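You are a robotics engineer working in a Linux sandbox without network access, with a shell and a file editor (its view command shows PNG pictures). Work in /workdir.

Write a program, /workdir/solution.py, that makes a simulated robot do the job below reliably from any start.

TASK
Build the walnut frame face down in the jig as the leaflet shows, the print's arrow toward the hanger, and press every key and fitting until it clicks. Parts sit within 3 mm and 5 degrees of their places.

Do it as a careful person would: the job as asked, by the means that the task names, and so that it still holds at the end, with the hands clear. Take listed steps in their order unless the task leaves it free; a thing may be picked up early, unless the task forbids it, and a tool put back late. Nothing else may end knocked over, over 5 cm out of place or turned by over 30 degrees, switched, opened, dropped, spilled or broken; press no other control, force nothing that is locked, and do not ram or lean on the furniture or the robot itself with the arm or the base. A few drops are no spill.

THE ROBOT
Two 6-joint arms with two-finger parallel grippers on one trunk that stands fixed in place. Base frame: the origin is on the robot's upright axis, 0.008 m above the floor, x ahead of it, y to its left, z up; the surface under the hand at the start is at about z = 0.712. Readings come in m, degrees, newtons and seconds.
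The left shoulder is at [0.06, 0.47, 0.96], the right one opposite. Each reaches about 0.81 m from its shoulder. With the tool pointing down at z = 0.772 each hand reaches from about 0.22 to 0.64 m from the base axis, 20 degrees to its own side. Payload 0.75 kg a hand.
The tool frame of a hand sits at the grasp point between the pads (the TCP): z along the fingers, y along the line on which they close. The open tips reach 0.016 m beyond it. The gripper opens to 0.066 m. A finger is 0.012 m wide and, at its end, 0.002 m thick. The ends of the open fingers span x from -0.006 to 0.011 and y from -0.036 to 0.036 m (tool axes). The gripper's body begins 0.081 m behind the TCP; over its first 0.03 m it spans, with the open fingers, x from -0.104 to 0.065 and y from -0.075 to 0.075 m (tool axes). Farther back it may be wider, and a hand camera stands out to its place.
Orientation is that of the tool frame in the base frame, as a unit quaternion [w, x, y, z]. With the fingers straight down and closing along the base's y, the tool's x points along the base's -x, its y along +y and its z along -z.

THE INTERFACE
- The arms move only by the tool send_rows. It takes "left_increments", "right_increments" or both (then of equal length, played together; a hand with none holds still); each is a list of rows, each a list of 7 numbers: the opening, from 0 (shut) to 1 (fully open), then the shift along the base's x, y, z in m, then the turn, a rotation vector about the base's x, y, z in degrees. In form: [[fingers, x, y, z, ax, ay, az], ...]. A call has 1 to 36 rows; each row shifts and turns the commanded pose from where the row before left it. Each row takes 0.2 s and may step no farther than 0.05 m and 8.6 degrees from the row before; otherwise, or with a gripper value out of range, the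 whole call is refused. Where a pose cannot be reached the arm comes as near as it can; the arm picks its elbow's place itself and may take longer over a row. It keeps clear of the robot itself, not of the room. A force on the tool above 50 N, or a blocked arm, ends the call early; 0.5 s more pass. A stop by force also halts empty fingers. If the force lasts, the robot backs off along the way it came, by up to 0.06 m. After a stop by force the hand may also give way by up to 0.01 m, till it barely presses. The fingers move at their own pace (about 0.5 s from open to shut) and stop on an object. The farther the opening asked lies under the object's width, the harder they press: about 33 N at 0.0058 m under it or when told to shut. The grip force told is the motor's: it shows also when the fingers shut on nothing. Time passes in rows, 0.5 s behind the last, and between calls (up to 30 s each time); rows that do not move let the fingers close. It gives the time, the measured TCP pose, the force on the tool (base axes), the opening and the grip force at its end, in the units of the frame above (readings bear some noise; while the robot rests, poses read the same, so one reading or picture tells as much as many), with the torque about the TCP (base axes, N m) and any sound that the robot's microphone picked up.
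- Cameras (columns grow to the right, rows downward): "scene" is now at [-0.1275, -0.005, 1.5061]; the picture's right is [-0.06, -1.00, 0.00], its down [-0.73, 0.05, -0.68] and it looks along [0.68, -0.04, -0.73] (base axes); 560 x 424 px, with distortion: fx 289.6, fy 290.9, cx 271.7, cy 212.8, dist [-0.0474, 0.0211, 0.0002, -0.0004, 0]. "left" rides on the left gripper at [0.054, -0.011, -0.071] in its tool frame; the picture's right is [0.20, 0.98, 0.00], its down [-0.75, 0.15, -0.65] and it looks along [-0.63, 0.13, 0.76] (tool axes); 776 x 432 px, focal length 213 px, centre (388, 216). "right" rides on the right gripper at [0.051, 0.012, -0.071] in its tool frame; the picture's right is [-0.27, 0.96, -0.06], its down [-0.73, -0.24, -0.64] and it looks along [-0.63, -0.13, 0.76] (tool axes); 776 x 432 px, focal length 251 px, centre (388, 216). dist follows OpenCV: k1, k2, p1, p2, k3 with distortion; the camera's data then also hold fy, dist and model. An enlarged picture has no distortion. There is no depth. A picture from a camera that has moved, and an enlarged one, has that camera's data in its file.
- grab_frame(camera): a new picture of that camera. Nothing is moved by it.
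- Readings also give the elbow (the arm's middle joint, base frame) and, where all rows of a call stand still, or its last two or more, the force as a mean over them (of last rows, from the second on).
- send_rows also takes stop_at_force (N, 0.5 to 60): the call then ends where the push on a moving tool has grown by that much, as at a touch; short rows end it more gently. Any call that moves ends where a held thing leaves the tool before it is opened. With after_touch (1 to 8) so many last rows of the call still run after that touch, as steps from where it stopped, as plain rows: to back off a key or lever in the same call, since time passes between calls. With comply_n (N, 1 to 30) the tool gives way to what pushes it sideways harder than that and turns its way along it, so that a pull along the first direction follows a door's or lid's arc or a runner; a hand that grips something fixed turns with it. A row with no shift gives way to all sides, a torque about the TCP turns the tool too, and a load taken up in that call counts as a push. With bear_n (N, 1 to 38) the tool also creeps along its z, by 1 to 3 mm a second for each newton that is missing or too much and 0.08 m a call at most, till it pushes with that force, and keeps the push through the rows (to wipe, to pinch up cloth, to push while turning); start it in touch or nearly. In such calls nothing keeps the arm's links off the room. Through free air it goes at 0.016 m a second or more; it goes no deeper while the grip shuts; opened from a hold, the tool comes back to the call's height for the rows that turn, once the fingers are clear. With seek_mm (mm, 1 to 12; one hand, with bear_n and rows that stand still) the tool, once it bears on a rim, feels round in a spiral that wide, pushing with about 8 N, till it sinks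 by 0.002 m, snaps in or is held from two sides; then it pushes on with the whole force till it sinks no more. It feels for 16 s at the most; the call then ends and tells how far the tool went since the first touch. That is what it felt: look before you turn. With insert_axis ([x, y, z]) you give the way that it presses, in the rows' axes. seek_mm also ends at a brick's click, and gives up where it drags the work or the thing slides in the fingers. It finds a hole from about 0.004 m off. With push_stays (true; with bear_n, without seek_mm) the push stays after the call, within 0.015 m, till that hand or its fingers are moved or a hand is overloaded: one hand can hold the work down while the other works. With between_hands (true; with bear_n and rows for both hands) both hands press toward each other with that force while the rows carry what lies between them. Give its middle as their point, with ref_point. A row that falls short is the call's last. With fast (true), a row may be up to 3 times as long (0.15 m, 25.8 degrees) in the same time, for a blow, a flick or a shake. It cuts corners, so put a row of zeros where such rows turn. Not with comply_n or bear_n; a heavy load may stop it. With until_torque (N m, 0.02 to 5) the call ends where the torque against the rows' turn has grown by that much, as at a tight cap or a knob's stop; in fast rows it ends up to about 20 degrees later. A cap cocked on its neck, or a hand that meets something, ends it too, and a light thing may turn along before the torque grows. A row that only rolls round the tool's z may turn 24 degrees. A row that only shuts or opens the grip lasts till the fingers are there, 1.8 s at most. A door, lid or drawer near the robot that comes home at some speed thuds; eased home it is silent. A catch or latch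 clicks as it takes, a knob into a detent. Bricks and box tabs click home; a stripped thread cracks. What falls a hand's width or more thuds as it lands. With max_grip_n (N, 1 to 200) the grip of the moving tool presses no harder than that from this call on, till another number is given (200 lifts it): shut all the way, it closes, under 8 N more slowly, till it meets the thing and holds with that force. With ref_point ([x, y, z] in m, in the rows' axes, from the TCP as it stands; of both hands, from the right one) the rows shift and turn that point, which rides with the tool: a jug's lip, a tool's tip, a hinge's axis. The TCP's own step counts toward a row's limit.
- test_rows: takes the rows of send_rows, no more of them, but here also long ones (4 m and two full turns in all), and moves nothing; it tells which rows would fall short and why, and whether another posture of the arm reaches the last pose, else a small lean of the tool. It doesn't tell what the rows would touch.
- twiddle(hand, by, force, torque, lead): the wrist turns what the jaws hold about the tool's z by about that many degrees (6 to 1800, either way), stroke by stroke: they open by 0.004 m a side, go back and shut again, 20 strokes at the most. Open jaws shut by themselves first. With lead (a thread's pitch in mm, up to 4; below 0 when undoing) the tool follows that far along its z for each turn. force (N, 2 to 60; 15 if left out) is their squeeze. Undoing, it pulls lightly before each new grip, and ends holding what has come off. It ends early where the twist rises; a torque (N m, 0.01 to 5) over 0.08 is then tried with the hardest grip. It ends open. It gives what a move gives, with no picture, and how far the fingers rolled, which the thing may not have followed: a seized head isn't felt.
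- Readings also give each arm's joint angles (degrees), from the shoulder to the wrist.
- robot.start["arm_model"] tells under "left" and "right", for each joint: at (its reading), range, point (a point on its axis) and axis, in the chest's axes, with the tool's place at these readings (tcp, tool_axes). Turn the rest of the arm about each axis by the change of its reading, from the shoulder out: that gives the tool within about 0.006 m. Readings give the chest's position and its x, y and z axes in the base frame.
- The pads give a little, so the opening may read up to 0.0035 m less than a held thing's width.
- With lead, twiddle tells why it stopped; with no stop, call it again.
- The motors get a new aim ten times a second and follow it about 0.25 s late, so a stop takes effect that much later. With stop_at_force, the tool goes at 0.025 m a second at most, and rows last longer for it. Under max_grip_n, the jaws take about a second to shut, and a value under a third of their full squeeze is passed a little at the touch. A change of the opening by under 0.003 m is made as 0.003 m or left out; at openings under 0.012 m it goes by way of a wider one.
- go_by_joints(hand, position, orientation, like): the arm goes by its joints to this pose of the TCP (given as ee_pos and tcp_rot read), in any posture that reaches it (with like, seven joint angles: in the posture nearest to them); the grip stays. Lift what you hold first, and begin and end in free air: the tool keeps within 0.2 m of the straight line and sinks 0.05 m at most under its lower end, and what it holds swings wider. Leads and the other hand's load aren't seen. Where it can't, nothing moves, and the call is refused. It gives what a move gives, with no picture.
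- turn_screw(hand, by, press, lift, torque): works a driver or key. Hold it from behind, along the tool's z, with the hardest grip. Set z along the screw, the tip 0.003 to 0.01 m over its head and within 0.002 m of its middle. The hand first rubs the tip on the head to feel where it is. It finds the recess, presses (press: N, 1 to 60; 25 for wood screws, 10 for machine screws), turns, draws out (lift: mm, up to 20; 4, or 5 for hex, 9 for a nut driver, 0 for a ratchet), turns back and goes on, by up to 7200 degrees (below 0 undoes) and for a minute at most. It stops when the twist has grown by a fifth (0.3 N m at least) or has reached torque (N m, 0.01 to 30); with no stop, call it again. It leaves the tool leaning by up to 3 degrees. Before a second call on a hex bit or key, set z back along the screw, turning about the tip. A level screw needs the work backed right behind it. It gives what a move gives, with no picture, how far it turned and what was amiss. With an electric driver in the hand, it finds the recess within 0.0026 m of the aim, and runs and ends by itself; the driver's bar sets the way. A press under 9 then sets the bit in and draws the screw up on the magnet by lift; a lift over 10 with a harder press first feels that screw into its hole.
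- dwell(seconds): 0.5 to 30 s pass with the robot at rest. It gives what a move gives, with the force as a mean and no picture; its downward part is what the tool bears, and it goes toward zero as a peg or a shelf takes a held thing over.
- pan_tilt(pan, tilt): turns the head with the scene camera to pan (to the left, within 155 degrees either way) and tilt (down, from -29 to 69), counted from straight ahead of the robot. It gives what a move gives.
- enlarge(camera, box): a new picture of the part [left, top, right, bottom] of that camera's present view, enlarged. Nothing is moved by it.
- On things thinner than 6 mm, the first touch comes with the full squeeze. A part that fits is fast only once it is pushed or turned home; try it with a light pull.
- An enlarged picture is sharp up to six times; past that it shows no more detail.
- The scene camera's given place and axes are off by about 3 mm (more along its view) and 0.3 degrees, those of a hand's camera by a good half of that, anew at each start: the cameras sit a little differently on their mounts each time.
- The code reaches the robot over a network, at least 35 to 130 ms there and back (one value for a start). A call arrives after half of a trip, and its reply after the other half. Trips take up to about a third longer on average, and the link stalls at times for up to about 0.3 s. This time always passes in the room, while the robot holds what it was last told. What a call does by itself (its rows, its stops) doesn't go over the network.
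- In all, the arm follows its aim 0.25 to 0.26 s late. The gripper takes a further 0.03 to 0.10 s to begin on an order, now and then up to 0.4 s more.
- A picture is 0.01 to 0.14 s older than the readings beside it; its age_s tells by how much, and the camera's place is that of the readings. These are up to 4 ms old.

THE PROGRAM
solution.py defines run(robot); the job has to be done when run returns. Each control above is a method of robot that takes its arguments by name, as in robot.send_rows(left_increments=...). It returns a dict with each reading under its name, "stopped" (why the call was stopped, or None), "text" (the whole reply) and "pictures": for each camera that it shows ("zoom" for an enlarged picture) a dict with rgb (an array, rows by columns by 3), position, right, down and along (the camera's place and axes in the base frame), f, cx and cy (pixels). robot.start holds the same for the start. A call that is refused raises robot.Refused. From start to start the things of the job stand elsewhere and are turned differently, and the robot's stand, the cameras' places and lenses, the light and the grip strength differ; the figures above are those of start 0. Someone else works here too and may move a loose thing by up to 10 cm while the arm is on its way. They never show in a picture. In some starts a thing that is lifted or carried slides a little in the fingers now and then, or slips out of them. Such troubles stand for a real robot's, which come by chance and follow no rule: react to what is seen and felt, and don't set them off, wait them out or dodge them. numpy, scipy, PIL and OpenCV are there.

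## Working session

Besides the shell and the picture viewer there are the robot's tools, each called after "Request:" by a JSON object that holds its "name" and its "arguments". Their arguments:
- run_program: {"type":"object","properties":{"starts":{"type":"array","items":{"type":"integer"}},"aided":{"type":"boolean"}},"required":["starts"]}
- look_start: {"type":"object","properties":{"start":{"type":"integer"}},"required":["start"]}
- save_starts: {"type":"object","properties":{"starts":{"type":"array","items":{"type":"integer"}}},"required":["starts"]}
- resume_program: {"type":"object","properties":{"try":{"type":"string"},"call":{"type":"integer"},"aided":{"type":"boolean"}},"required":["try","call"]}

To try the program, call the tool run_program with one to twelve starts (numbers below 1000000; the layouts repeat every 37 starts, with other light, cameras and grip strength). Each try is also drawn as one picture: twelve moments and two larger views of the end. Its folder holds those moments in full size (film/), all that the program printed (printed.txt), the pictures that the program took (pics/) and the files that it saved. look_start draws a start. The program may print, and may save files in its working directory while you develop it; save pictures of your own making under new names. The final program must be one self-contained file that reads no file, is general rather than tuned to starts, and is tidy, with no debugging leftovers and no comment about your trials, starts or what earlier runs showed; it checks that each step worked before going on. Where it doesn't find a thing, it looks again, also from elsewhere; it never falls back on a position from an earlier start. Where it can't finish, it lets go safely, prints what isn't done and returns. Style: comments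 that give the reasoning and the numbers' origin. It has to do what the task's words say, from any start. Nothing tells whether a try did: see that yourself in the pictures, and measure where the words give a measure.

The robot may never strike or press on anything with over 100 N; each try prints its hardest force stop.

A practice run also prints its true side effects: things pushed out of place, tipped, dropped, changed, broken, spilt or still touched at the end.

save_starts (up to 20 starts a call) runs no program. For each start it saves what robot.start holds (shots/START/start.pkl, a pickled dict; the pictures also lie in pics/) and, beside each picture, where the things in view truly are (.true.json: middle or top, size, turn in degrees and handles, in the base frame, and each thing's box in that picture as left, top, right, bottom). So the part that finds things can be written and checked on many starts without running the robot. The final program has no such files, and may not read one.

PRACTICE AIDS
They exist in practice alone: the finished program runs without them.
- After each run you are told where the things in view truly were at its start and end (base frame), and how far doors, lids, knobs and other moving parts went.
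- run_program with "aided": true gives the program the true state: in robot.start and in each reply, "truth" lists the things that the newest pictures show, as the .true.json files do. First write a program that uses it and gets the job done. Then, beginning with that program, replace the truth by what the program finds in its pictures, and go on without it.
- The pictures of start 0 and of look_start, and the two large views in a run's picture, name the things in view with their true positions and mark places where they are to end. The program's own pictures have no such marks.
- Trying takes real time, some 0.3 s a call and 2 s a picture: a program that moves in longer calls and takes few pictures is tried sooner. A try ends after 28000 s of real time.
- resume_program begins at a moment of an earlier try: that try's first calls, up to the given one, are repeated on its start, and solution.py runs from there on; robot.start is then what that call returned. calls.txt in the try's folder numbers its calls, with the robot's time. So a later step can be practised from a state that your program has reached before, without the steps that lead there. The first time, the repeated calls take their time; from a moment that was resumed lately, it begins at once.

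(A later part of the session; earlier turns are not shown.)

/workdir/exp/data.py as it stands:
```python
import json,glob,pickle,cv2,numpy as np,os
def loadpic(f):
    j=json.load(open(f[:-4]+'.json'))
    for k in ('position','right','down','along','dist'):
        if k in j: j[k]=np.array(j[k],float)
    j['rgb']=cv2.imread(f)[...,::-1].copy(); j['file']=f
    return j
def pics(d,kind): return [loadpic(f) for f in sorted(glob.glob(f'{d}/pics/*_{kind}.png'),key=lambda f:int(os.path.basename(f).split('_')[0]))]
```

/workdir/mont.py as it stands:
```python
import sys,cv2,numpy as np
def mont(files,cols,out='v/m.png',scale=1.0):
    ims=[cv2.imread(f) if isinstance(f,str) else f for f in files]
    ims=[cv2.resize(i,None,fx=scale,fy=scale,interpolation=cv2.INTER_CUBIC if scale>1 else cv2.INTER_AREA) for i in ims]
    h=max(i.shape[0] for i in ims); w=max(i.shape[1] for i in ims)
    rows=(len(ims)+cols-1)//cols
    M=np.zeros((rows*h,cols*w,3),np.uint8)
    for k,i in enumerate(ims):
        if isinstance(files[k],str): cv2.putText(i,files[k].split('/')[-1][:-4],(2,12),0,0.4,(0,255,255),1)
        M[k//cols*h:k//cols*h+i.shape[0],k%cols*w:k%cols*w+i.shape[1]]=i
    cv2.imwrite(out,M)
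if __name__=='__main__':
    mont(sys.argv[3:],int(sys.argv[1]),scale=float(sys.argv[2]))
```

View /workdir/v/m.png

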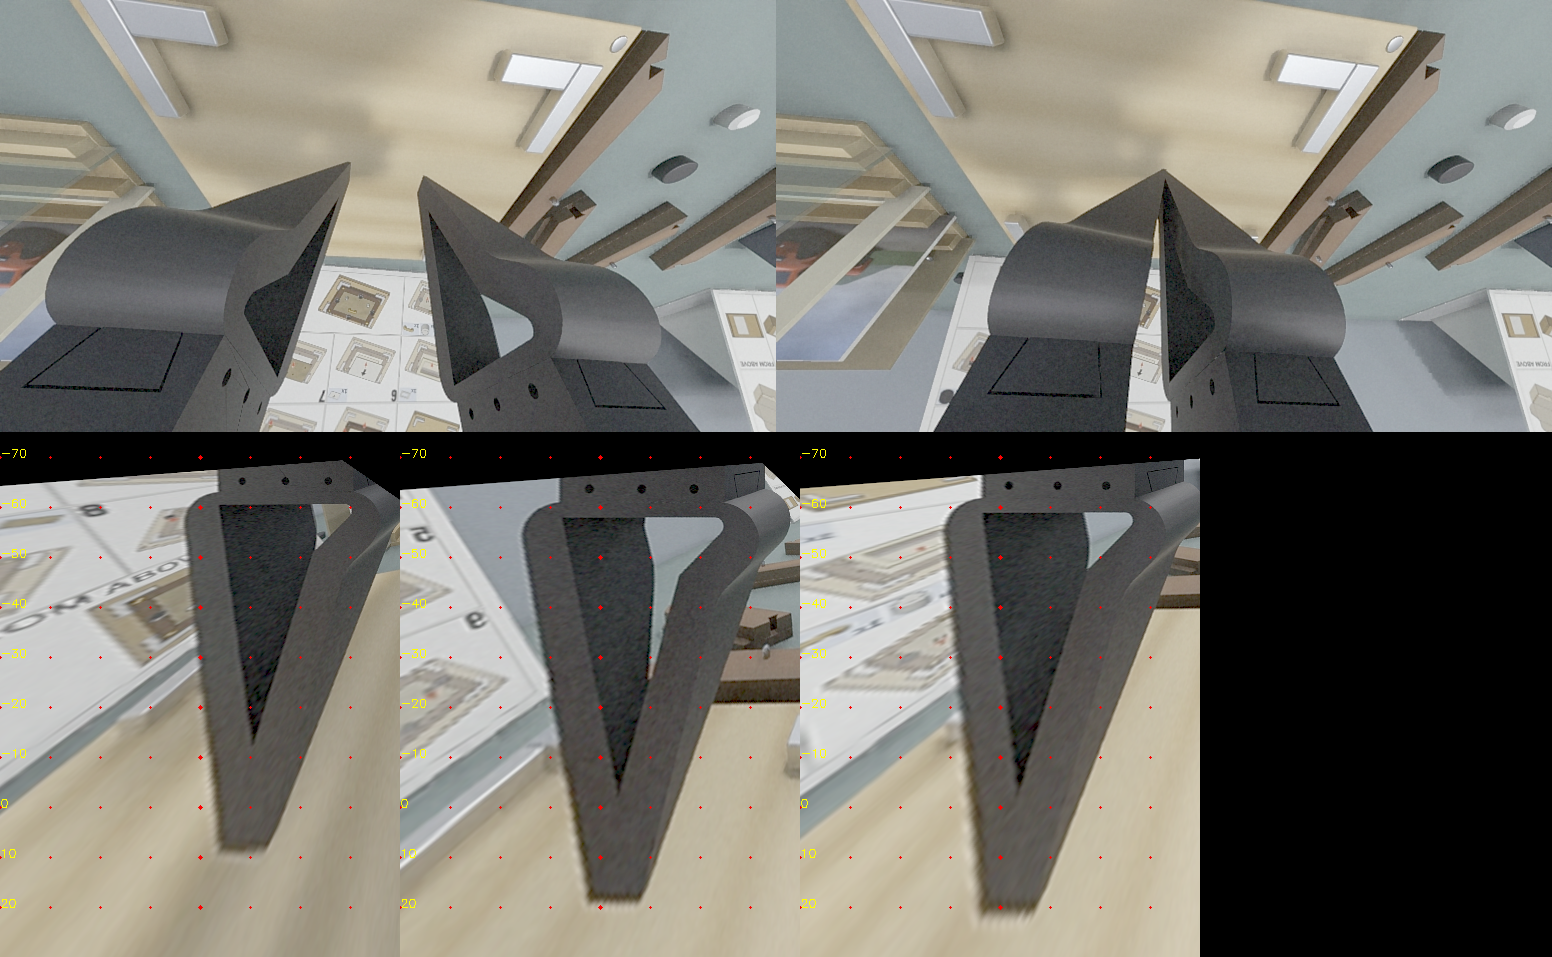

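```bash
cd /workdir; ls; ls exp src runs; cat src/10_geometry.py
```

```text
exp
mont.py
pics
runs
shots
solution.py
src
start0
v
exp:
base.py
data.py
dev.py
e1.py
e2.py
e3.py
e4.py
f1.py
kin.py
lib.py
ortho.py
plot.py

runs:
002_start0
003_start0
004_start0
004_start1
004_start10
004_start11
004_start2
004_start3
004_start4
004_start5
004_start6
004_start7
004_start8
004_start9
005_start0
005_start1
006_start0
006_start2
006_start7

src:
10_geometry.py
20_shapes.py
30_vision.py
import itertools
import math

import cv2
import numpy as np
from scipy.optimize import least_squares
from scipy.spatial import ConvexHull

MM = 0.001
DEG = math.pi / 180
EX, EY, EZ = np.eye(3)


# ---------------------------------------------------------------------------------------------
# Geometry. A pose is a 4 x 4 matrix; lengths are in metres and angles in radians.
# ---------------------------------------------------------------------------------------------

def norm(v):
    return np.linalg.norm(v, axis=-1)


def unit(v):
    v = np.asarray(v, float)
    return v / np.maximum(norm(v), 1e-12)[..., None]


def wrap(angle, period=2 * math.pi):
    return (angle + period / 2) % period - period / 2


def rot(vector):
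    return cv2.Rodrigues(np.array(vector, float))[0]


def rotvec(R):
    sine = np.array([R[2, 1] - R[1, 2], R[0, 2] - R[2, 0], R[1, 0] - R[0, 1]]) / 2
    if np.trace(R[:3, :3]) > 2.9999:        # OpenCV rounds such small turns down to none
        return sine
    return cv2.Rodrigues(np.array(R[:3, :3], float))[0].ravel()


def pose(R=np.eye(3), p=(0, 0, 0)):
    T = np.eye(4)
    T[:3, :3], T[:3, 3] = R, p
    return T


def shift(p):
    return pose(p=p)


def turn(vector):
    return pose(rot(vector))


def inv(T):
    return pose(T[:3, :3].T, -T[:3, :3].T @ T[:3, 3])


def apply(T, points):
    return np.asarray(points, float) @ T[:3, :3].T + T[:3, 3]


def nudged(T, twist):
    """T shifted by twist[:3] and turned about its own origin by twist[3:], in the outer axes."""
    return pose(rot(twist[3:]) @ T[:3, :3], T[:3, 3] + twist[:3])


def difference(A, B):
    """The twist that takes pose B to pose A."""
    return np.r_[A[:3, 3] - B[:3, 3], rotvec(A[:3, :3] @ B[:3, :3].T)]


def flat(x, y, z, yaw):
    return pose(rot(EZ * yaw), (x, y, z))


def yaw_of(T):
    return math.atan2(T[1, 0] - T[0, 1], T[0, 0] + T[1, 1])


def tilt_of(T):
    return math.acos(np.clip(T[2, 2], -1, 1))


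def orthonormal(R):
    U, _, V = np.linalg.svd(R)
    return U @ V


class Solid:
    """A convex piece of one material: the hull of some points."""

    def __init__(self, points, material):
        self.points = points = np.asarray(points, float)
        self.material = MATERIALS.index(material)
        hull = ConvexHull(points)
        normals = hull.equations[:, :3]
        face = np.argmax(normals @ normals.T > 0.99999, axis=1)
        planes = hull.equations[np.unique(face)]
        self.normals, self.offsets = planes[:, :3], planes[:, 3]
        edges = {tuple(sorted(np.delete(hull.simplices[i], k)))
                 for i in range(len(face)) for k, j in enumerate(hull.neighbors[i])
                 if face[i] != face[j]}
        self.edges = points[np.array(sorted(edges))]
        self.low, self.high = points.min(0), points.max(0)
        self.centre = (self.low + self.high) / 2
        self.radius = norm(points - self.centre).max()

    def distance(self, points):
        """Signed distance to the nearest face plane: a lower bound that is negative inside."""
        return (points @ self.normals.T + self.offsets).max(-1)


class Shape:
    """Convex pieces, with points (and directions) sampled along their edges."""

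    def __init__(self, solids, spacing):
        self.solids = solids
        points, directions = [], []
        for a, b in np.concatenate([s.edges for s in solids]):
            n = max(1, int(norm(b - a) / spacing + 0.37))
            points.append(a + np.outer((np.arange(n) + 0.5) / n, b - a))
            directions.append(np.tile(unit(b - a), (n, 1)))
        self.points, self.directions = np.concatenate(points), np.concatenate(directions)
        self.corners = np.concatenate([s.points for s in solids])
        self.low, self.high = self.corners.min(0), self.corners.max(0)
        self.centre = (self.low + self.high) / 2
        self.radius = norm(self.corners - self.centre).max()


class Body:
    """A shape at a pose: in the base frame, or in the tool frame of the hand that has it."""

    def __init__(self, kind, shape, T, hand=None):
        self.kind, self.shape, self.T, self.hand = kind, shape, T, hand

    @property
    def middle(self):
        return apply(self.T, self.shape.centre)

    def distance(self, points, limit=0.03):
        local = apply(inv(self.T), points)
        out = np.full(len(local), limit)
        near = np.flatnonzero(((local > self.shape.low - limit) & (local < self.shape.high + limit)).all(1))
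        if len(near):
            out[near] = np.minimum(limit, np.min([s.distance(local[near]) for s in self.shape.solids], 0))
        return out
```

```bash
cd /workdir; cat src/20_shapes.py src/30_vision.py; cat exp/f1.py exp/dev.py
```

```text
# ---------------------------------------------------------------------------------------------
# The kit. Sizes are in mm for a 228 x 178 mm frame, taken from enlarged pictures of the parts.
# The whole kit is larger or smaller by one common scale, which is measured at run time.
# ---------------------------------------------------------------------------------------------

# Typical colours. Only the direction of the colour step across an edge is relied on.
COLOURS = {"table": (88, 116, 105), "ply": (185, 155, 110), "steel": (175, 170, 165),
           "walnut": (85, 58, 48), "brass": (170, 138, 35), "black": (36, 36, 38),
           "white": (205, 205, 200), "card": (200, 195, 175), "board": (118, 100, 68),
           "glass": (120, 150, 140), "finger": (22, 22, 22), "unknown": (100, 100, 100)}
MATERIALS = list(COLOURS)

DIM = dict(plate_x=120, plate_y=145, plate_z=12, stop_x=90, stop_y=115, stop_w=14, stop_l=40, stop_z=12,
           long=228, short=178, width=30, top=24, ledge=12, height=25, notch_at=17, notch_a=2.8, notch_b=5.3,
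           notch_d=8.3, stud_at=18, stud_r=2.5, stud_z=7, key_l=8, key_a=2.5, key_b=4.8, key_z=14,
           button_r=12, button_z=12, buffer_r=8, buffer_t=5, buffer_m=11, buffer_z=14,
           boss_at=16, boss_r=6, boss_z=11, bar_lo=8, bar_hi=10.5, bar_w=5.5, tooth=2.5,
           tip_a=-1, tip_b=10, tip_z=16, tip_t=2, root_a=-11, root_b=31, root_t=27, root_in=2.5, tip_in=0)


def box(x, y, z):
    return np.array(list(itertools.product(x, y, z)), float)


def prism(outline, z0, z1):
    return np.array([(x, y, z) for z in (z0, z1) for x, y in outline], float)


def lathe(profile, x=0.0, y=0.0, sides=28):
    a = np.arange(sides) * 2 * math.pi / sides
    return np.array([(x + r * c, y + r * s, z) for r, z in profile for c, s in zip(np.cos(a), np.sin(a))])


def stud(x, y, z):
    D = DIM
    return lathe([(D["stud_r"], z), (D["stud_r"], z + 5), (1.3, z + D["stud_z"])], x, y, 10), "unknown"


def jig_pieces():
    """Origin in the middle of the plate's top; the long sides run along y."""
    D = DIM
    pieces = [(box((-D["plate_x"], D["plate_x"]), (-D["plate_y"], D["plate_y"]), (-D["plate_z"], 0)), "ply")]
    x, y, w, l, z = D["stop_x"], D["stop_y"], D["stop_w"], D["stop_l"], D["stop_z"]
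    for sign in itertools.product((1, -1), (1, -1), (1,)):
        pieces.append((box((x - l, x + w), (y, y + w), (0, z)) * sign, "steel"))
        pieces.append((box((x, x + w), (y - l, y), (0, z)) * sign, "steel"))
    return pieces


def moulding_pieces(length):
    """Origin in the middle of the outer bottom edge; x along it, y toward the frame's middle."""
    D = DIM
    h, w, t = length / 2, D["width"], D["top"]
    pieces = [(prism([(-h, 0), (h, 0), (h - w, w), (w - h, w)], 0, D["ledge"]), "walnut")]

    def mitre(along, deep):
        return h - (along + deep) / 2 ** 0.5, (along - deep) / 2 ** 0.5

    c, a, b, d = D["notch_at"], D["notch_a"], D["notch_b"], D["notch_d"]
    p, q = mitre(c - b, d), mitre(c + b, d)
    outlines = [[(h, 0), mitre(c - a, 0), p, (p[0], 0)], [mitre(c + a, 0), (h - t, t), (q[0] - 6, t), q]]
    outlines += [[(-x, y) for x, y in o] for o in outlines]
    half = [(p[0], 0), p, q, (q[0] - 6, t)]
    outlines.append(half + [(-x, y) for x, y in half])
    pieces += [(prism(o, D["ledge"], D["height"]), "walnut") for o in outlines]
    return pieces + [stud(0, D["stud_at"], D["height"])]


def key_pieces():
    D = DIM
    l, a, b = D["key_l"], D["key_a"], D["key_b"]
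    return [(prism([(0, -a), (s * l, -b), (s * l, b), (0, a)], 0, D["key_z"]), "brass") for s in (1, -1)]


def hanger_pieces():
    """Two bosses on the x axis and a bar between them, with its teeth toward -y."""
    D = DIM
    w = D["bar_w"]
    pieces = [(lathe([(D["boss_r"], 0), (D["boss_r"], D["boss_z"])], s * D["boss_at"]), "brass") for s in (1, -1)]
    pieces.append((box((-D["boss_at"], D["boss_at"]), (D["tooth"] - w, w), (D["bar_lo"], D["bar_hi"])), "brass"))
    pieces.append((box((-D["boss_at"], D["boss_at"]), (-w, D["tooth"] - w), (D["bar_lo"], D["bar_hi"])), "unknown"))
    return pieces


def make_shape(kind, scale):
    D = DIM
    pieces, spacing = {
        "jig": lambda: (jig_pieces(), 4),
        "long": lambda: (moulding_pieces(D["long"]), 2.5),
        "short": lambda: (moulding_pieces(D["short"]), 2.5),
        "key": lambda: (key_pieces(), 1),
        "button": lambda: ([(lathe([(D["button_r"], 0), (D["button_r"], D["button_z"])]), "black")], 2),
        "buffer": lambda: ([(lathe([(D["buffer_r"], 0), (D["buffer_r"], D["buffer_m"]), (D["buffer_t"], D["buffer_z"])]), "white")], 1.5),
        "hanger": lambda: (hanger_pieces(), 1.5),
    }[kind]()
    return Shape([Solid(p * scale * MM, m) for p, m in pieces], spacing * scale * MM)


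def finger_shape(opening):
    """Both fingers in the tool frame: an exact tip, and a generous hull that only hides things."""
    D = DIM
    solids = []
    for side in (1, -1):
        def section(z, grow=0.0):
            k = (D["tip_z"] - z) / 66
            return box((D["tip_a"] + k * (D["root_a"] - D["tip_a"]) - grow, D["tip_b"] + k * (D["root_b"] - D["tip_b"]) + grow),
                       (D["tip_in"] + k * D["root_in"], D["tip_t"] + k * (D["root_t"] - D["tip_t"]) + grow), (z,))
        for points, material in ((np.r_[section(D["tip_z"]), section(-15)], "finger"),
                                 (np.r_[section(-15), section(-48, 4), section(-80, -4)], "unknown")):
            solids.append(Solid((points * MM + EY * opening / 2) * (1, side, 1), material))
    return Shape(solids, 1.2 * MM)


# ---------------------------------------------------------------------------------------------
# Vision. The models' visible edges are drawn into a picture, and poses are moved until these
# edges lie on the picture's own.
# ---------------------------------------------------------------------------------------------

TABLE, FINGER, UNKNOWN, GLASS = (MATERIALS.index(m) for m in ("table", "finger", "unknown", "glass"))
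# Log brightness (played down, since shadows change it), red - green and yellow - blue.
OPPONENT = np.array([[0.12, 0.12, 0.12], [1, -1, 0], [0.5, 0.5, -1]], np.float32)


def opponent(rgb):
    return np.log(np.asarray(rgb, np.float32) + 10) @ OPPONENT.T


LOOKS = opponent([COLOURS[m] for m in MATERIALS])


class View:
    """A picture without distortion. T is the pose of what carries the camera, mount its pose on that."""

    def __init__(self, picture, T=None, mount=np.eye(4), hand=None):
        self.rgb = picture["rgb"].astype(np.float32)
        self.size = np.array(self.rgb.shape[1::-1])
        self.f, self.centre = picture["f"], np.array([picture["cx"], picture["cy"]]) - 0.5
        self.T = camera_pose(picture) if T is None else T
        self.mount, self.hand = mount, hand

    @property
    def camera(self):
        return self.T @ self.mount

    def outer(self, body):
        """Camera from the frame in which the body's pose is given."""
        return inv(self.mount if body.hand is not None and body.hand is self.hand else self.camera)

    def pixels(self, X):
        return self.centre + self.f * X[..., :2] / np.maximum(X[..., 2:], 1e-4)

    def project(self, points):
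        return self.pixels(apply(inv(self.camera), points))

    def rays(self, uv):
        xy = (np.asarray(uv, float) - self.centre) / self.f
        return np.concatenate([xy, np.ones_like(xy[..., :1])], -1)

    def on_plane(self, uv, z):
        C = self.camera
        d = self.rays(uv) @ C[:3, :3].T
        return C[:3, 3] + d * (z - C[2, 3]) / np.minimum(d[..., 2:], -1e-3)

    def inside(self, uv, margin=0):
        return ((uv >= margin) & (uv <= self.size - 1 - margin)).all(-1)

    def sample(self, uv):
        return cv2.remap(self.rgb, uv.astype(np.float32), None, cv2.INTER_LINEAR, borderMode=cv2.BORDER_REPLICATE)

    def cast(self, bodies, uv):
        """Depth, material and normal of what each pixel would show; the table where nothing is hit."""
        rays = self.rays(uv)
        n = len(rays)
        depth, material, normal = np.full(n, 9.0), np.full(n, TABLE), np.zeros((n, 3))
        length2 = (rays ** 2).sum(1)
        for body in bodies:
            T = self.outer(body) @ body.T
            c = apply(T, body.shape.centre)
            near = np.flatnonzero(c @ c - (rays @ c) ** 2 / length2 < body.shape.radius ** 2)
            if not len(near):
                continue
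            eye, local = inv(T)[:3, 3], rays[near] @ T[:3, :3]
            for solid in body.shape.solids:
                c = solid.centre - eye
                some = np.flatnonzero(c @ c - (local @ c) ** 2 / length2[near] < solid.radius ** 2)
                if not len(some):
                    continue
                slope = local[some] @ solid.normals.T + 1e-15
                t = -(solid.normals @ eye + solid.offsets) / slope
                entries = np.where(slope < 0, t, -9)
                face, entry = entries.argmax(1), entries.max(1)
                index = near[some]
                hit = (entry <= np.where(slope > 0, t, 9).min(1)) & (entry > 0) & (entry < depth[index])
                index = index[hit]
                depth[index], material[index] = entry[hit], solid.material
                normal[index] = solid.normals[face[hit]] @ T[:3, :3].T
        return depth, material, normal


class Edges:
    """The edge points of one body that should show in a view, among the other bodies."""

    def __init__(self, view, body, bodies, spacing=3.0):
        self.view, self.body = view, body
        T = view.outer(body) @ body.T
        X = apply(T, body.shape.points)
        uv = view.pixels(X)
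        index = np.flatnonzero((X[:, 2] > 0.02) & view.inside(uv, 4))
        X, uv = X[index], uv[index]
        step = view.pixels(X + 1e-4 * body.shape.directions[index] @ T[:3, :3].T) - uv
        normal = unit(step)[:, ::-1] * (1, -1)
        solid = [b for b in bodies if b is body or b.kind != "pane"]      # the pane hides nothing
        keep = np.flatnonzero(view.cast(solid, uv)[0] > X[:, 2] - 0.4 * MM)
        index, X, uv, normal = index[keep], X[keep], uv[keep], normal[keep]
        # What lies just beside each point, and a little farther out, tells what kind of edge it is.
        beside = uv + np.array([-3, -0.2, 0.2, 3])[:, None, None] * normal
        depth, material, facing = view.cast(solid, beside.reshape(-1, 2))
        depth, material, facing = depth.reshape(4, -1), material.reshape(4, -1), facing.reshape(4, -1, 3)
        alike = (facing[:-1] * facing[1:]).sum(-1)
        border = material[1] != material[2]
        crease = (alike[1] < 0.85) & (alike[0] > 0.9) & (alike[2] > 0.9)
        blind = (material == UNKNOWN) | ((material == FINGER) & (body.kind != "fingers"))
        keep = np.flatnonzero((border | (crease & (body.kind != "fingers"))) & ~blind.any(0))
        cell = np.floor(uv[keep] / spacing) @ (1, 4096)
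        keep = keep[np.unique(cell, return_index=True)[1]]
        self.index, self.X, self.uv, self.normal = index[keep], X[keep], uv[keep], normal[keep]
        self.border = border[keep]
        self.step = LOOKS[material[2, keep]] - LOOKS[material[1, keep]]
        self.step[(material[1:3, keep] == GLASS).any(0)] = 0

    def __len__(self):
        return len(self.index)

    def measure(self, reach, count=4):
        """Along each normal, find the likeliest few edges: their offsets (pixels) and merits (0 to 1)."""
        r = int(reach) + 4
        along = self.normal[:, ::-1] * (1, -1)
        grid = self.uv[:, None] + np.arange(-r, r + 1)[:, None] * self.normal[:, None]
        profile = np.mean([self.view.sample(grid + k * along[:, None]) for k in (-2, -1, 0, 1, 2)], 0)
        change = profile[:, 2:] - profile[:, :-2]
        grey = change.mean(-1, keepdims=True)
        slope = np.sqrt(grey[..., 0] ** 2 + 2 * ((change - grey) ** 2).sum(-1))
        before, peak, after = slope[:, 1:-3], slope[:, 2:-2], slope[:, 3:-1]
        # A contrast of a fifth counts as half a sure edge; grain gives about a twentieth.
        contrast = peak / (profile[:, 3:-3].mean(-1) + 25)
        merit = contrast ** 2 / (contrast ** 2 + 0.12 ** 2) * ((peak >= before) & (peak > after))
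        looks = opponent(profile)
        seen = (looks[:, 6:] + looks[:, 5:-1] - looks[:, 1:-5] - looks[:, :-6]) / 2
        size = (self.step ** 2).sum(1)[:, None]
        agrees = (seen * self.step[:, None]).sum(-1) / np.maximum(size, 1e-6)
        merit *= np.where(size > 0.02, np.clip(0.15 + agrees / 0.45, 0.03, 1), 0.7)
        best = np.argsort(-merit, 1)[:, :count]
        before, peak, after, self.merit = (np.take_along_axis(a, best, 1) for a in (before, peak, after, merit))
        self.offset = best - (r - 3) + np.clip((after - before) / np.maximum(4 * peak - 2 * before - 2 * after, 1e-6), -.5, .5)

    def support(self, within=1.2):
        """For each point, how surely the picture has an edge there."""
        return (self.merit * (np.abs(self.offset) < within + 0.25 * MM * self.view.f / self.X[:, 2:])).max(1)

    def gradient(self):
        """Pixels along the normal for each metre that a point moves, in camera axes."""
        X, n = self.X, self.normal
        return self.view.f / X[:, 2:] * np.c_[n, -(n * X[:, :2]).sum(1) / X[:, 2]]

    def jacobian(self, outer, T):
        """Pixels along the normal for a twist of pose T, which is given in the frame `outer`."""
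        g = self.gradient() @ outer[:3, :3]
        return np.c_[g, np.cross(apply(inv(outer), self.X) - T[:3, 3], g)]


def spread(xy=0.0, z=0.0, tilt=0.0, yaw=0.0):
    """Standard deviations of a pose, given in mm and degrees, as columns of twists."""
    return np.diag([xy * MM, xy * MM, z * MM, tilt * DEG, tilt * DEG, yaw * DEG])


def fit(views, bodies, used, free, reaches=(12, 4)):
    """Move the free things until the used bodies' edges match the views.

    free lists (things, spread): bodies or views that move together, and how far they may be off.
    Returns, for each used body, the share of its edge points found in the pictures and their number.
    """
    start = [[thing.T.copy() for thing in things] for things, _ in free]
    cuts = np.cumsum([0] + [s.shape[1] for _, s in free])
    z = np.zeros(cuts[-1])
    found = {body: [np.zeros(0)] for body in used}
    for reach in reaches:
        sets = [e for e in (Edges(v, b, bodies) for v in views for b in used) if len(e)]
        if not sets:
            break
        blocks = []
        for e in sets:
            e.measure(reach)
            J = np.zeros((len(e), len(z)))
            for k, (things, basis) in enumerate(free):
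                rides = e.body.hand is not None and e.body.hand is e.view.hand
                sign = (e.body in things) - (e.view in things and not rides)
                if sign:
                    J[:, cuts[k]:cuts[k + 1]] = sign * e.jacobian(e.view.outer(e.body), things[0].T) @ basis
            blocks.append(J)
        J = np.concatenate(blocks)
        offset, merit = np.concatenate([e.offset for e in sets]), np.concatenate([e.merit for e in sets])
        # An edge is good to a third of a pixel and the model to 0.15 mm. Neighbouring points share
        # these errors, so that a body counts for about 25 independent points at most.
        noise = np.concatenate([np.hypot(0.35, 0.15 * MM * e.view.f / e.X[:, 2]) for e in sets])
        share = np.concatenate([np.full(len(e), 1 / (3 + len(e) / 25)) for e in sets])
        z0 = z.copy()
        for width in np.geomspace(reach * 0.7, 0.7, 14):
            sigma = np.hypot(width, noise)[:, None]
            w = merit * np.exp(-0.5 * ((offset - (J @ (z - z0))[:, None]) / sigma) ** 2)
            total = w.sum(1)
            aim = (w * offset).sum(1) / (total + 1e-12) + J @ z0
            w = total / (total + 0.25) * share / (noise ** 2 + (0.2 * width) ** 2)
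            z = np.linalg.solve((J.T * w) @ J + np.eye(len(z)), (J.T * w) @ aim)
        fit.information = (J.T * w) @ J + np.eye(len(z))
        for k, (things, basis) in enumerate(free):
            move = nudged(start[k][0], basis @ z[cuts[k]:cuts[k + 1]]) @ inv(start[k][0])
            for thing, T in zip(things, start[k]):
                thing.T = move @ T
        found = {body: [np.zeros(0)] for body in used}
        for e, block in zip(sets, blocks):
            e.offset = e.offset - (block @ (z - z0))[:, None]
            found[e.body].append(e.support() > 0.3)
    found = {body: np.concatenate(f) for body, f in found.items()}
    return {body: (f.sum() / max(len(f), 1), len(f)) for body, f in found.items()}


def slide(view, sets, reach, coarse=2):
    """The pixel shift, up to reach, at which these edge points match best, and that match (0 to 1)."""
    if getattr(view, "coarse", None) != coarse:
        small = cv2.resize(view.rgb, None, fx=1 / coarse, fy=1 / coarse, interpolation=cv2.INTER_AREA)
        looks = cv2.GaussianBlur(opponent(small), (0, 0), 1.0)
        view.coarse = coarse
        view.slopes = np.dstack([cv2.Sobel(looks, -1, 1, 0), cv2.Sobel(looks, -1, 0, 1)]) * (3.2 / 8)
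    uv, normal, step = (np.concatenate([getattr(e, a) for e in sets]) for a in ("uv", "normal", "step"))
    size = (step ** 2).sum(1)
    some = np.flatnonzero(size > 0.02)
    if len(some) < 8:
        return np.zeros(2), 0.0
    some = some[::len(some) // 120 + 1]
    r = int(reach / coarse) + 1
    padded = np.pad(view.slopes, ((r, r + 1), (r, r + 1), (0, 0)))
    score = np.zeros((2 * r + 1, 2 * r + 1), np.float32)
    for i in some:
        u, v = np.round((uv[i] + 0.5) / coarse - 0.5).astype(int)
        weights = (np.outer(normal[i], step[i]).ravel() / size[i]).astype(np.float32)
        score += np.clip(padded[v:v + 2 * r + 1, u:u + 2 * r + 1] @ weights, -0.2, 0.5)
    v, u = np.unravel_index(score.argmax(), score.shape)
    return (np.array([u, v]) - r) * float(coarse), float(score.max()) / len(some) / 0.5


def aim_camera(view, bodies, used, reach, rolls=(0,), scales=(1,)):
    """A coarse search for the camera's own error: all shifts, at some rolls and distances."""
    T0, best = view.T, (-1, view.T)
    eye, focus = view.camera[:3, 3], np.mean([b.middle for b in used], 0)
    for roll, scale in itertools.product(rolls, scales):
        view.T = shift(focus + (eye - focus) * scale) @ turn(unit(focus - eye) * roll * DEG) @ shift(-eye) @ T0
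        sets = [Edges(view, b, bodies, 6) for b in used]
        move, score = slide(view, sets, reach)
        if score > best[0] and sum(map(len, sets)):
            mean = np.concatenate([e.uv for e in sets]).mean(0)
            a, b = unit(view.rays([mean + move, mean]))
            best = score, view.camera @ turn(np.cross(a, b)) @ inv(view.mount)
    view.T = best[1]
    return best[0]


def camera_pose(picture):
    return pose(orthonormal(np.c_[picture["right"], picture["down"], picture["along"]]), picture["position"])


def read_pose(reply, side):
    w, *v = reply[side + "_tcp_rot"]
    return pose(rot(2 * math.atan2(norm(v), w) * unit(v)), reply[side + "_ee_pos"])

from dev import *
d='runs/006_start0'; G=logpics(d); s=240/228
jig=Body('jig',make_shape('jig',s),flat(0.489,-0.019,0.724,2*DEG))
V=[View(loadpic(l['file'])) for l in G[1:6]]
t=time.time(); print(fit(V,[jig],[jig],[([jig],spread(10,10,0.3,3))],(12,4,3)).values(),time.time()-t, jig.T[:3,3]*1e3,rotvec(jig.T)/DEG)
ims=[draw(V[0],[jig]),draw(V[1],[jig])]
for l in G[6:16]:
    p=loadpic(l['file']); h=l['cam']; T=read_pose(l['last'],h)
    v=View(p,T,inv(T)@camera_pose(p),h); F=Body('fingers',finger_shape(l['last'][h+'_grip_width']),np.eye(4),h)
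    t=time.time(); sc=aim_camera(v,[jig,F],[jig],40,(-5,-2.5,0,2.5,5),(0.95,1,1.05)); t1=time.time()
    r=fit([v],[jig,F],[jig,F],[([v],spread(15,15,5,5)),([F],spread(2,2,0.2,0.2))],(12,6,3))
    print(round(sc,2),np.array(list(r.values())).ravel(),tw(difference(v.T,T)),tw(difference(F.T,np.eye(4)))[:3],round(t1-t,2),round(time.time()-t1,2))
    ims.append(draw(v,[jig,F]))
mont(ims[:8],2)
import sys,glob,os,time,pickle,json
sys.path.insert(0,'/workdir/exp'); sys.path.insert(0,'/workdir')
for _f in sorted(glob.glob('/workdir/src/*.py')): exec(compile(open(_f).read(),_f,'exec'))
from data import loadpic,pics
from mont import mont
from plot import plot
np.set_printoptions(precision=2,suppress=True,linewidth=200)
def draw(view,bodies,used=None,k=1,text='',gamma=0.65):
    im=(255*(view.rgb[...,::-1]/255.)**gamma).astype(np.uint8).copy()
    if k!=1: im=cv2.resize(im,None,fx=k,fy=k,interpolation=cv2.INTER_CUBIC)
    for b in used or bodies:
        e=Edges(view,b,bodies)
        if not len(e): continue
        e.measure(3)
        for p,s in zip(e.uv,e.support()):
            cv2.circle(im,tuple(np.round(((p+.5)*k-.5)*16).astype(int)),10,(0,255,0) if s>0.3 else (0,0,255),-1,cv2.LINE_AA,4)
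    cv2.putText(im,text,(3,14),0,0.5,(0,255,255)); return im
def tw(t): return np.r_[t[:3]/MM,t[3:]/DEG]
def logpics(d):
    L=pickle.load(open(d+'/log.pkl','rb'))
    F=sorted([f for f in glob.glob(d+'/pics/*.png') if not os.path.basename(f).startswith('000')],key=lambda f:int(os.path.basename(f).split('_')[0]))
    G=[l for l in L if l['name'] in('grab_frame','enlarge')]
    for l,f in zip(G,F): l['file']=f; l['cam']=l['kw']['camera']
    return G
```

```bash
cd /workdir; cat exp/base.py exp/kin.py exp/e4.py exp/data.py mont.py
```

```text
import numpy as np, cv2, pickle, time
from scipy.spatial.transform import Rotation as Rot
def proj(p, X):
    X=np.atleast_2d(X)-p['position']
    x=X@p['right']/(X@p['along']); y=X@p['down']/(X@p['along'])
    if 'dist' in p:
        k=p['dist']; r=x*x+y*y; s=1+k[0]*r+k[1]*r*r
        x,y=x*s,y*s
    return np.c_[p['cx']+p['f']*x,p['cy']+p.get('fy',p['f'])*y]
def q2R(q): return Rot.from_quat([q[1],q[2],q[3],q[0]]).as_matrix()
def rz(a): return Rot.from_euler('z',a,degrees=True).as_matrix()
def ry(a): return Rot.from_euler('y',a,degrees=True).as_matrix()
def rx(a): return Rot.from_euler('x',a,degrees=True).as_matrix()
DOWN=np.diag([-1.,1,-1])
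class Bot:
    def __init__(s,robot):
        s.robot=robot; s.r=robot.start; s.n=0; s.log=[]
        s.p={h:np.array(s.r[h+'_ee_pos']) for h in('left','right')}
        s.R={h:q2R(s.r[h+'_tcp_rot']) for h in('left','right')}
        s.g={'left':1,'right':1}
        s.scene=robot.start['pictures'].get('scene')
    def call(s,name,**kw):
        r=getattr(s.robot,name)(**kw); s.n+=1
        if 'left_ee_pos' in r: s.r=r
        s.log.append(dict(n=s.n,name=name,kw=kw,r={k:v for k,v in r.items() if k!='pictures'},last={k:v for k,v in s.r.items() if k!='pictures'},p=dict(s.p),R=dict(s.R)))
        return r
    def save(s): pickle.dump(s.log,open('log.pkl','wb'))
    def pos(s,h): return np.array(s.r[h+'_ee_pos'])
    def rot(s,h): return q2R(s.r[h+'_tcp_rot'])
    def go(s,h,p=None,R=None,g=None,step=0.03,turn=8,hold=0,**kw):
        p=s.p[h] if p is None else np.array(p,float); R=s.R[h] if R is None else R
        if g is not None: s.g[h]=g
        d=p-s.p[h]; w=Rot.from_matrix(R@s.R[h].T).as_rotvec(degrees=True)
        n=max(1,int(np.ceil(max(np.linalg.norm(d)/step,np.linalg.norm(w)/turn))))
        rows=[[s.g[h],*(d/n),*(w/n)]]*n+[[s.g[h],0,0,0,0,0,0]]*hold
        s.p[h]=p; s.R[h]=R
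        for i in range(0,len(rows),36):
            r=s.call('send_rows',**{h+'_increments':[[float(x) for x in row] for row in rows[i:i+36]]},**kw)
            if r['stopped']: print('STOP',r['stopped']); break
        return r
    def show(s,h,tag=''):
        e=Rot.from_matrix(s.rot(h)@s.R[h].T).as_rotvec(degrees=True)
        print(s.n,tag,'t',s.r['time_s'],'pos',np.round(s.pos(h)*1e3,1),'err',np.round((s.pos(h)-s.p[h])*1e3,1),np.round(e,1),'F',s.r[h+'_force'],'g',s.r[h+'_grip_width'],s.r[h+'_finger_force'],'q',s.r[h+'_joint angles'])
    def pic(s,c): return s.call('grab_frame',camera=c)['pictures'][c]
    def zoom(s,X,w):
        c=proj(s.scene,np.array(X))[0]; h=w*424/560
        return s.call('enlarge',camera='scene',box=[int(c[0]-w/2),int(c[1]-h/2),int(c[0]+w/2),int(c[1]+h/2)])['pictures']['zoom']
class Kin:
    def __init__(s,start,h):
        m=start['arm_model'][h]; k=[0,1,3,4,5,6]
        A=np.array(start['chest axes']).T; o=np.array(start['chest position'])
        s.at=np.radians(np.array(m['at'])[k]); s.rng=np.radians(np.array(m['range'])[k])
        s.pt=np.array(m['point'])[k]@A.T+o; ax=np.array(m['axis'])[k]@A.T; s.ax=ax/np.linalg.norm(ax,axis=1)[:,None]
        s.p0=A@np.array(m['tcp'])+o; s.R0=Rot.from_matrix(A@np.array(m['tool_axes']).T).as_matrix()
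    def fk(s,q,jac=False):
        R=np.eye(3); t=np.zeros(3); P=[];W=[]
        for i in range(6):
            P.append(R@s.pt[i]+t); W.append(R@s.ax[i])
            r=cv2.Rodrigues(s.ax[i]*(q[i]-s.at[i]))[0]
            t=t+R@(s.pt[i]-r@s.pt[i]); R=R@r
        p=R@s.p0+t
        if jac:
            P=np.array(P);W=np.array(W)
            return p,R@s.R0,np.vstack([np.cross(W,p-P).T,W.T])
        return p,R@s.R0
    def ik(s,p,R,q):
        q=np.array(q)
        for i in range(60):
            a,B,J=s.fk(q,True); e=np.r_[p-a,Rot.from_matrix(R@B.T).as_rotvec()]
            if np.abs(e).max()<1e-7: break
            d=np.linalg.solve(J.T@J+1e-6*np.eye(6),J.T@e); q=q+d*min(1,0.3/np.abs(d).max())
        return q
def qread(r,h): return np.radians(np.array(r[h+'_joint angles'])[[0,1,3,4,5,6]])
def R2q(R):
    q=Rot.from_matrix(R).as_quat(); return [float(q[3]),float(q[0]),float(q[1]),float(q[2])]
def run(robot):
    b=Bot(robot); s=robot.start; rng=np.random.default_rng(1)
    pickle.dump({k:v for k,v in s.items() if k!='pictures'},open('start.pkl','wb'))
    K={h:Kin(s,h) for h in b.p}; SG={'left':1,'right':-1}
    def goj(h,p,R):
        b.call('go_by_joints',hand=h,position=list(map(float,p)),orientation=R2q(R)); b.p[h]=np.array(p,float); b.R[h]=R
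    def park(h): goj(h,[0.24,0.6*SG[h],1.0],DOWN)
    park('left'); park('right')
    b.call('pan_tilt',pan=0,tilt=52); b.scene=b.pic('scene')
    T=s['truth']; pane=[t for t in T if 'pane' in t['name']][0]; z0=T[0]['foot_top_z'][0]
    c=np.array([pane['centre'][0]-0.025,pane['centre'][1]+0.295,z0])
    b.zoom(c,b.scene['f']*0.4)
    for dx in (-0.07,0.08):
        for dy in (-0.08,0.08): b.zoom(c+[dx,dy,0],93)
    def jgo(h,p,R):
        q0=K[h].ik(b.p[h],b.R[h],qread(b.r,h)); q1=solve(h,p,R)
        n=int(np.abs(np.degrees(q1-q0)).sum()/7)+2; rows=[]
        for t in np.linspace(0,1,n+1)[1:]:
            a,A=K[h].fk(q0+t*(q1-q0)); a=a+[0,0,0.04*np.sin(np.pi*t)]
            d=a-b.p[h]; w=Rot.from_matrix(A@b.R[h].T).as_rotvec(degrees=True); m=int(np.linalg.norm(d)/0.045)+1
            rows+=[[b.g[h],*map(float,d/m),*map(float,w/m)]]*m; b.p[h]=a; b.R[h]=A
        rows+=[[b.g[h],0,0,0,0,0,0]]*2
        for i in range(0,len(rows),36):
            r=b.call('send_rows',**{h+'_increments':rows[i:i+36]})
            if r['stopped']: print('STOP',r['stopped'])
    def solve(h,p,R):
        d=p[:2]-[0.06,0.47*SG[h]]; az=np.arctan2(d[1],d[0])
        q=K[h].ik(p,R,np.array([-SG[h]*az,0.6,1.3,0,1.0,0]))
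        q[5]=(q[5]+np.pi)%(2*np.pi)-np.pi
        a,A=K[h].fk(q)
        if np.linalg.norm(a-p)>1e-4 or (q<K[h].rng[:,0]+0.08).any() or (q>K[h].rng[:,1]-0.08).any() or q[2]<0.4 or q[4]<0.25: return None
        return q
    for h in ('left','right'):
        k=0
        while k<30:
            p=c+[rng.uniform(-0.12,0.07),SG[h]*rng.uniform(-0.05,0.13),rng.uniform(0.10 if h=='left' else 0.13,0.26)]
            d=p[:2]-[0.06,0.47*SG[h]]; az=np.degrees(np.arctan2(d[1],d[0]))
            R=rz(az)@ry(-rng.uniform(0,35))@rx(rng.uniform(-18,18))@rz(rng.uniform(-120,120))@DOWN
            v=R@[-0.3,0,0.95]; cam=p+R@[0.05,0,-0.07]; hit=cam+v*(z0-cam[2])/v[2]
            if np.linalg.norm(hit[:2]-c[:2])>0.07 or solve(h,p,R) is None: continue
            b.g[h]=[0,1,0.5][k%3]; k+=1
            jgo(h,p,R); b.pic(h)
        b.g[h]=1
        names=['long','short','button'] if h=='left' else ['key','hanger']
        for nm in names:
            ts=[t for t in T if nm in t['name'] and t['centre'][1]*SG[h]>0.1 and (h=='left' or t['centre'][0]<0.37)]
            if not ts: continue
            t=ts[-1]; X=np.array(t['centre'])
            if nm=='long': X=X-np.sign(np.cos(np.radians(t['yaw'])))*rz(t['yaw'])@[0.1,0,0]
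            for yaw in (-90,0,90):
                R=rz(yaw)@DOWN; p=X+R@[0.02,0,-0.055]
                if solve(h,p,R) is None: continue
                b.go(h,b.p[h]+[0,0,0.03])
                jgo(h,p,R); b.pic(h); b.call('enlarge',camera=h,box=[388-110,160-61,388+110,160+61])
        if h=='right':
            b.go(h,b.p[h]+[0,0,0.15])
            for nm in ('mount','print'):
                t=[t for t in T if nm in t['name']][0]
                p=np.array(t['centre'])+[0.0,0,0.13]; R=rz(-150)@DOWN
                if solve(h,p,R) is None: R=rz(150)@DOWN
                jgo(h,p,R); b.pic(h)
        b.go(h,b.p[h]+[0,0,0.05]); park(h)
    for y in (0.0,-0.12): b.zoom([0.7,y,0.76],60)
    b.save()
import json,glob,pickle,cv2,numpy as np,os
def loadpic(f):
    j=json.load(open(f[:-4]+'.json'))
    for k in ('position','right','down','along','dist'):
        if k in j: j[k]=np.array(j[k],float)
    j['rgb']=cv2.imread(f)[...,::-1].copy(); j['file']=f
    return j
def pics(d,kind): return [loadpic(f) for f in sorted(glob.glob(f'{d}/pics/*_{kind}.png'),key=lambda f:int(os.path.basename(f).split('_')[0]))]
import sys,cv2,numpy as np
def mont(files,cols,out='v/m.png',scale=1.0):
    ims=[cv2.imread(f) if isinstance(f,str) else f for f in files]
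    ims=[cv2.resize(i,None,fx=scale,fy=scale,interpolation=cv2.INTER_CUBIC if scale>1 else cv2.INTER_AREA) for i in ims]
    h=max(i.shape[0] for i in ims); w=max(i.shape[1] for i in ims)
    rows=(len(ims)+cols-1)//cols
    M=np.zeros((rows*h,cols*w,3),np.uint8)
    for k,i in enumerate(ims):
        if isinstance(files[k],str): cv2.putText(i,files[k].split('/')[-1][:-4],(2,12),0,0.4,(0,255,255),1)
        M[k//cols*h:k//cols*h+i.shape[0],k%cols*w:k%cols*w+i.shape[1]]=i
    cv2.imwrite(out,M)
if __name__=='__main__':
    mont(sys.argv[3:],int(sys.argv[1]),scale=float(sys.argv[2]))
```

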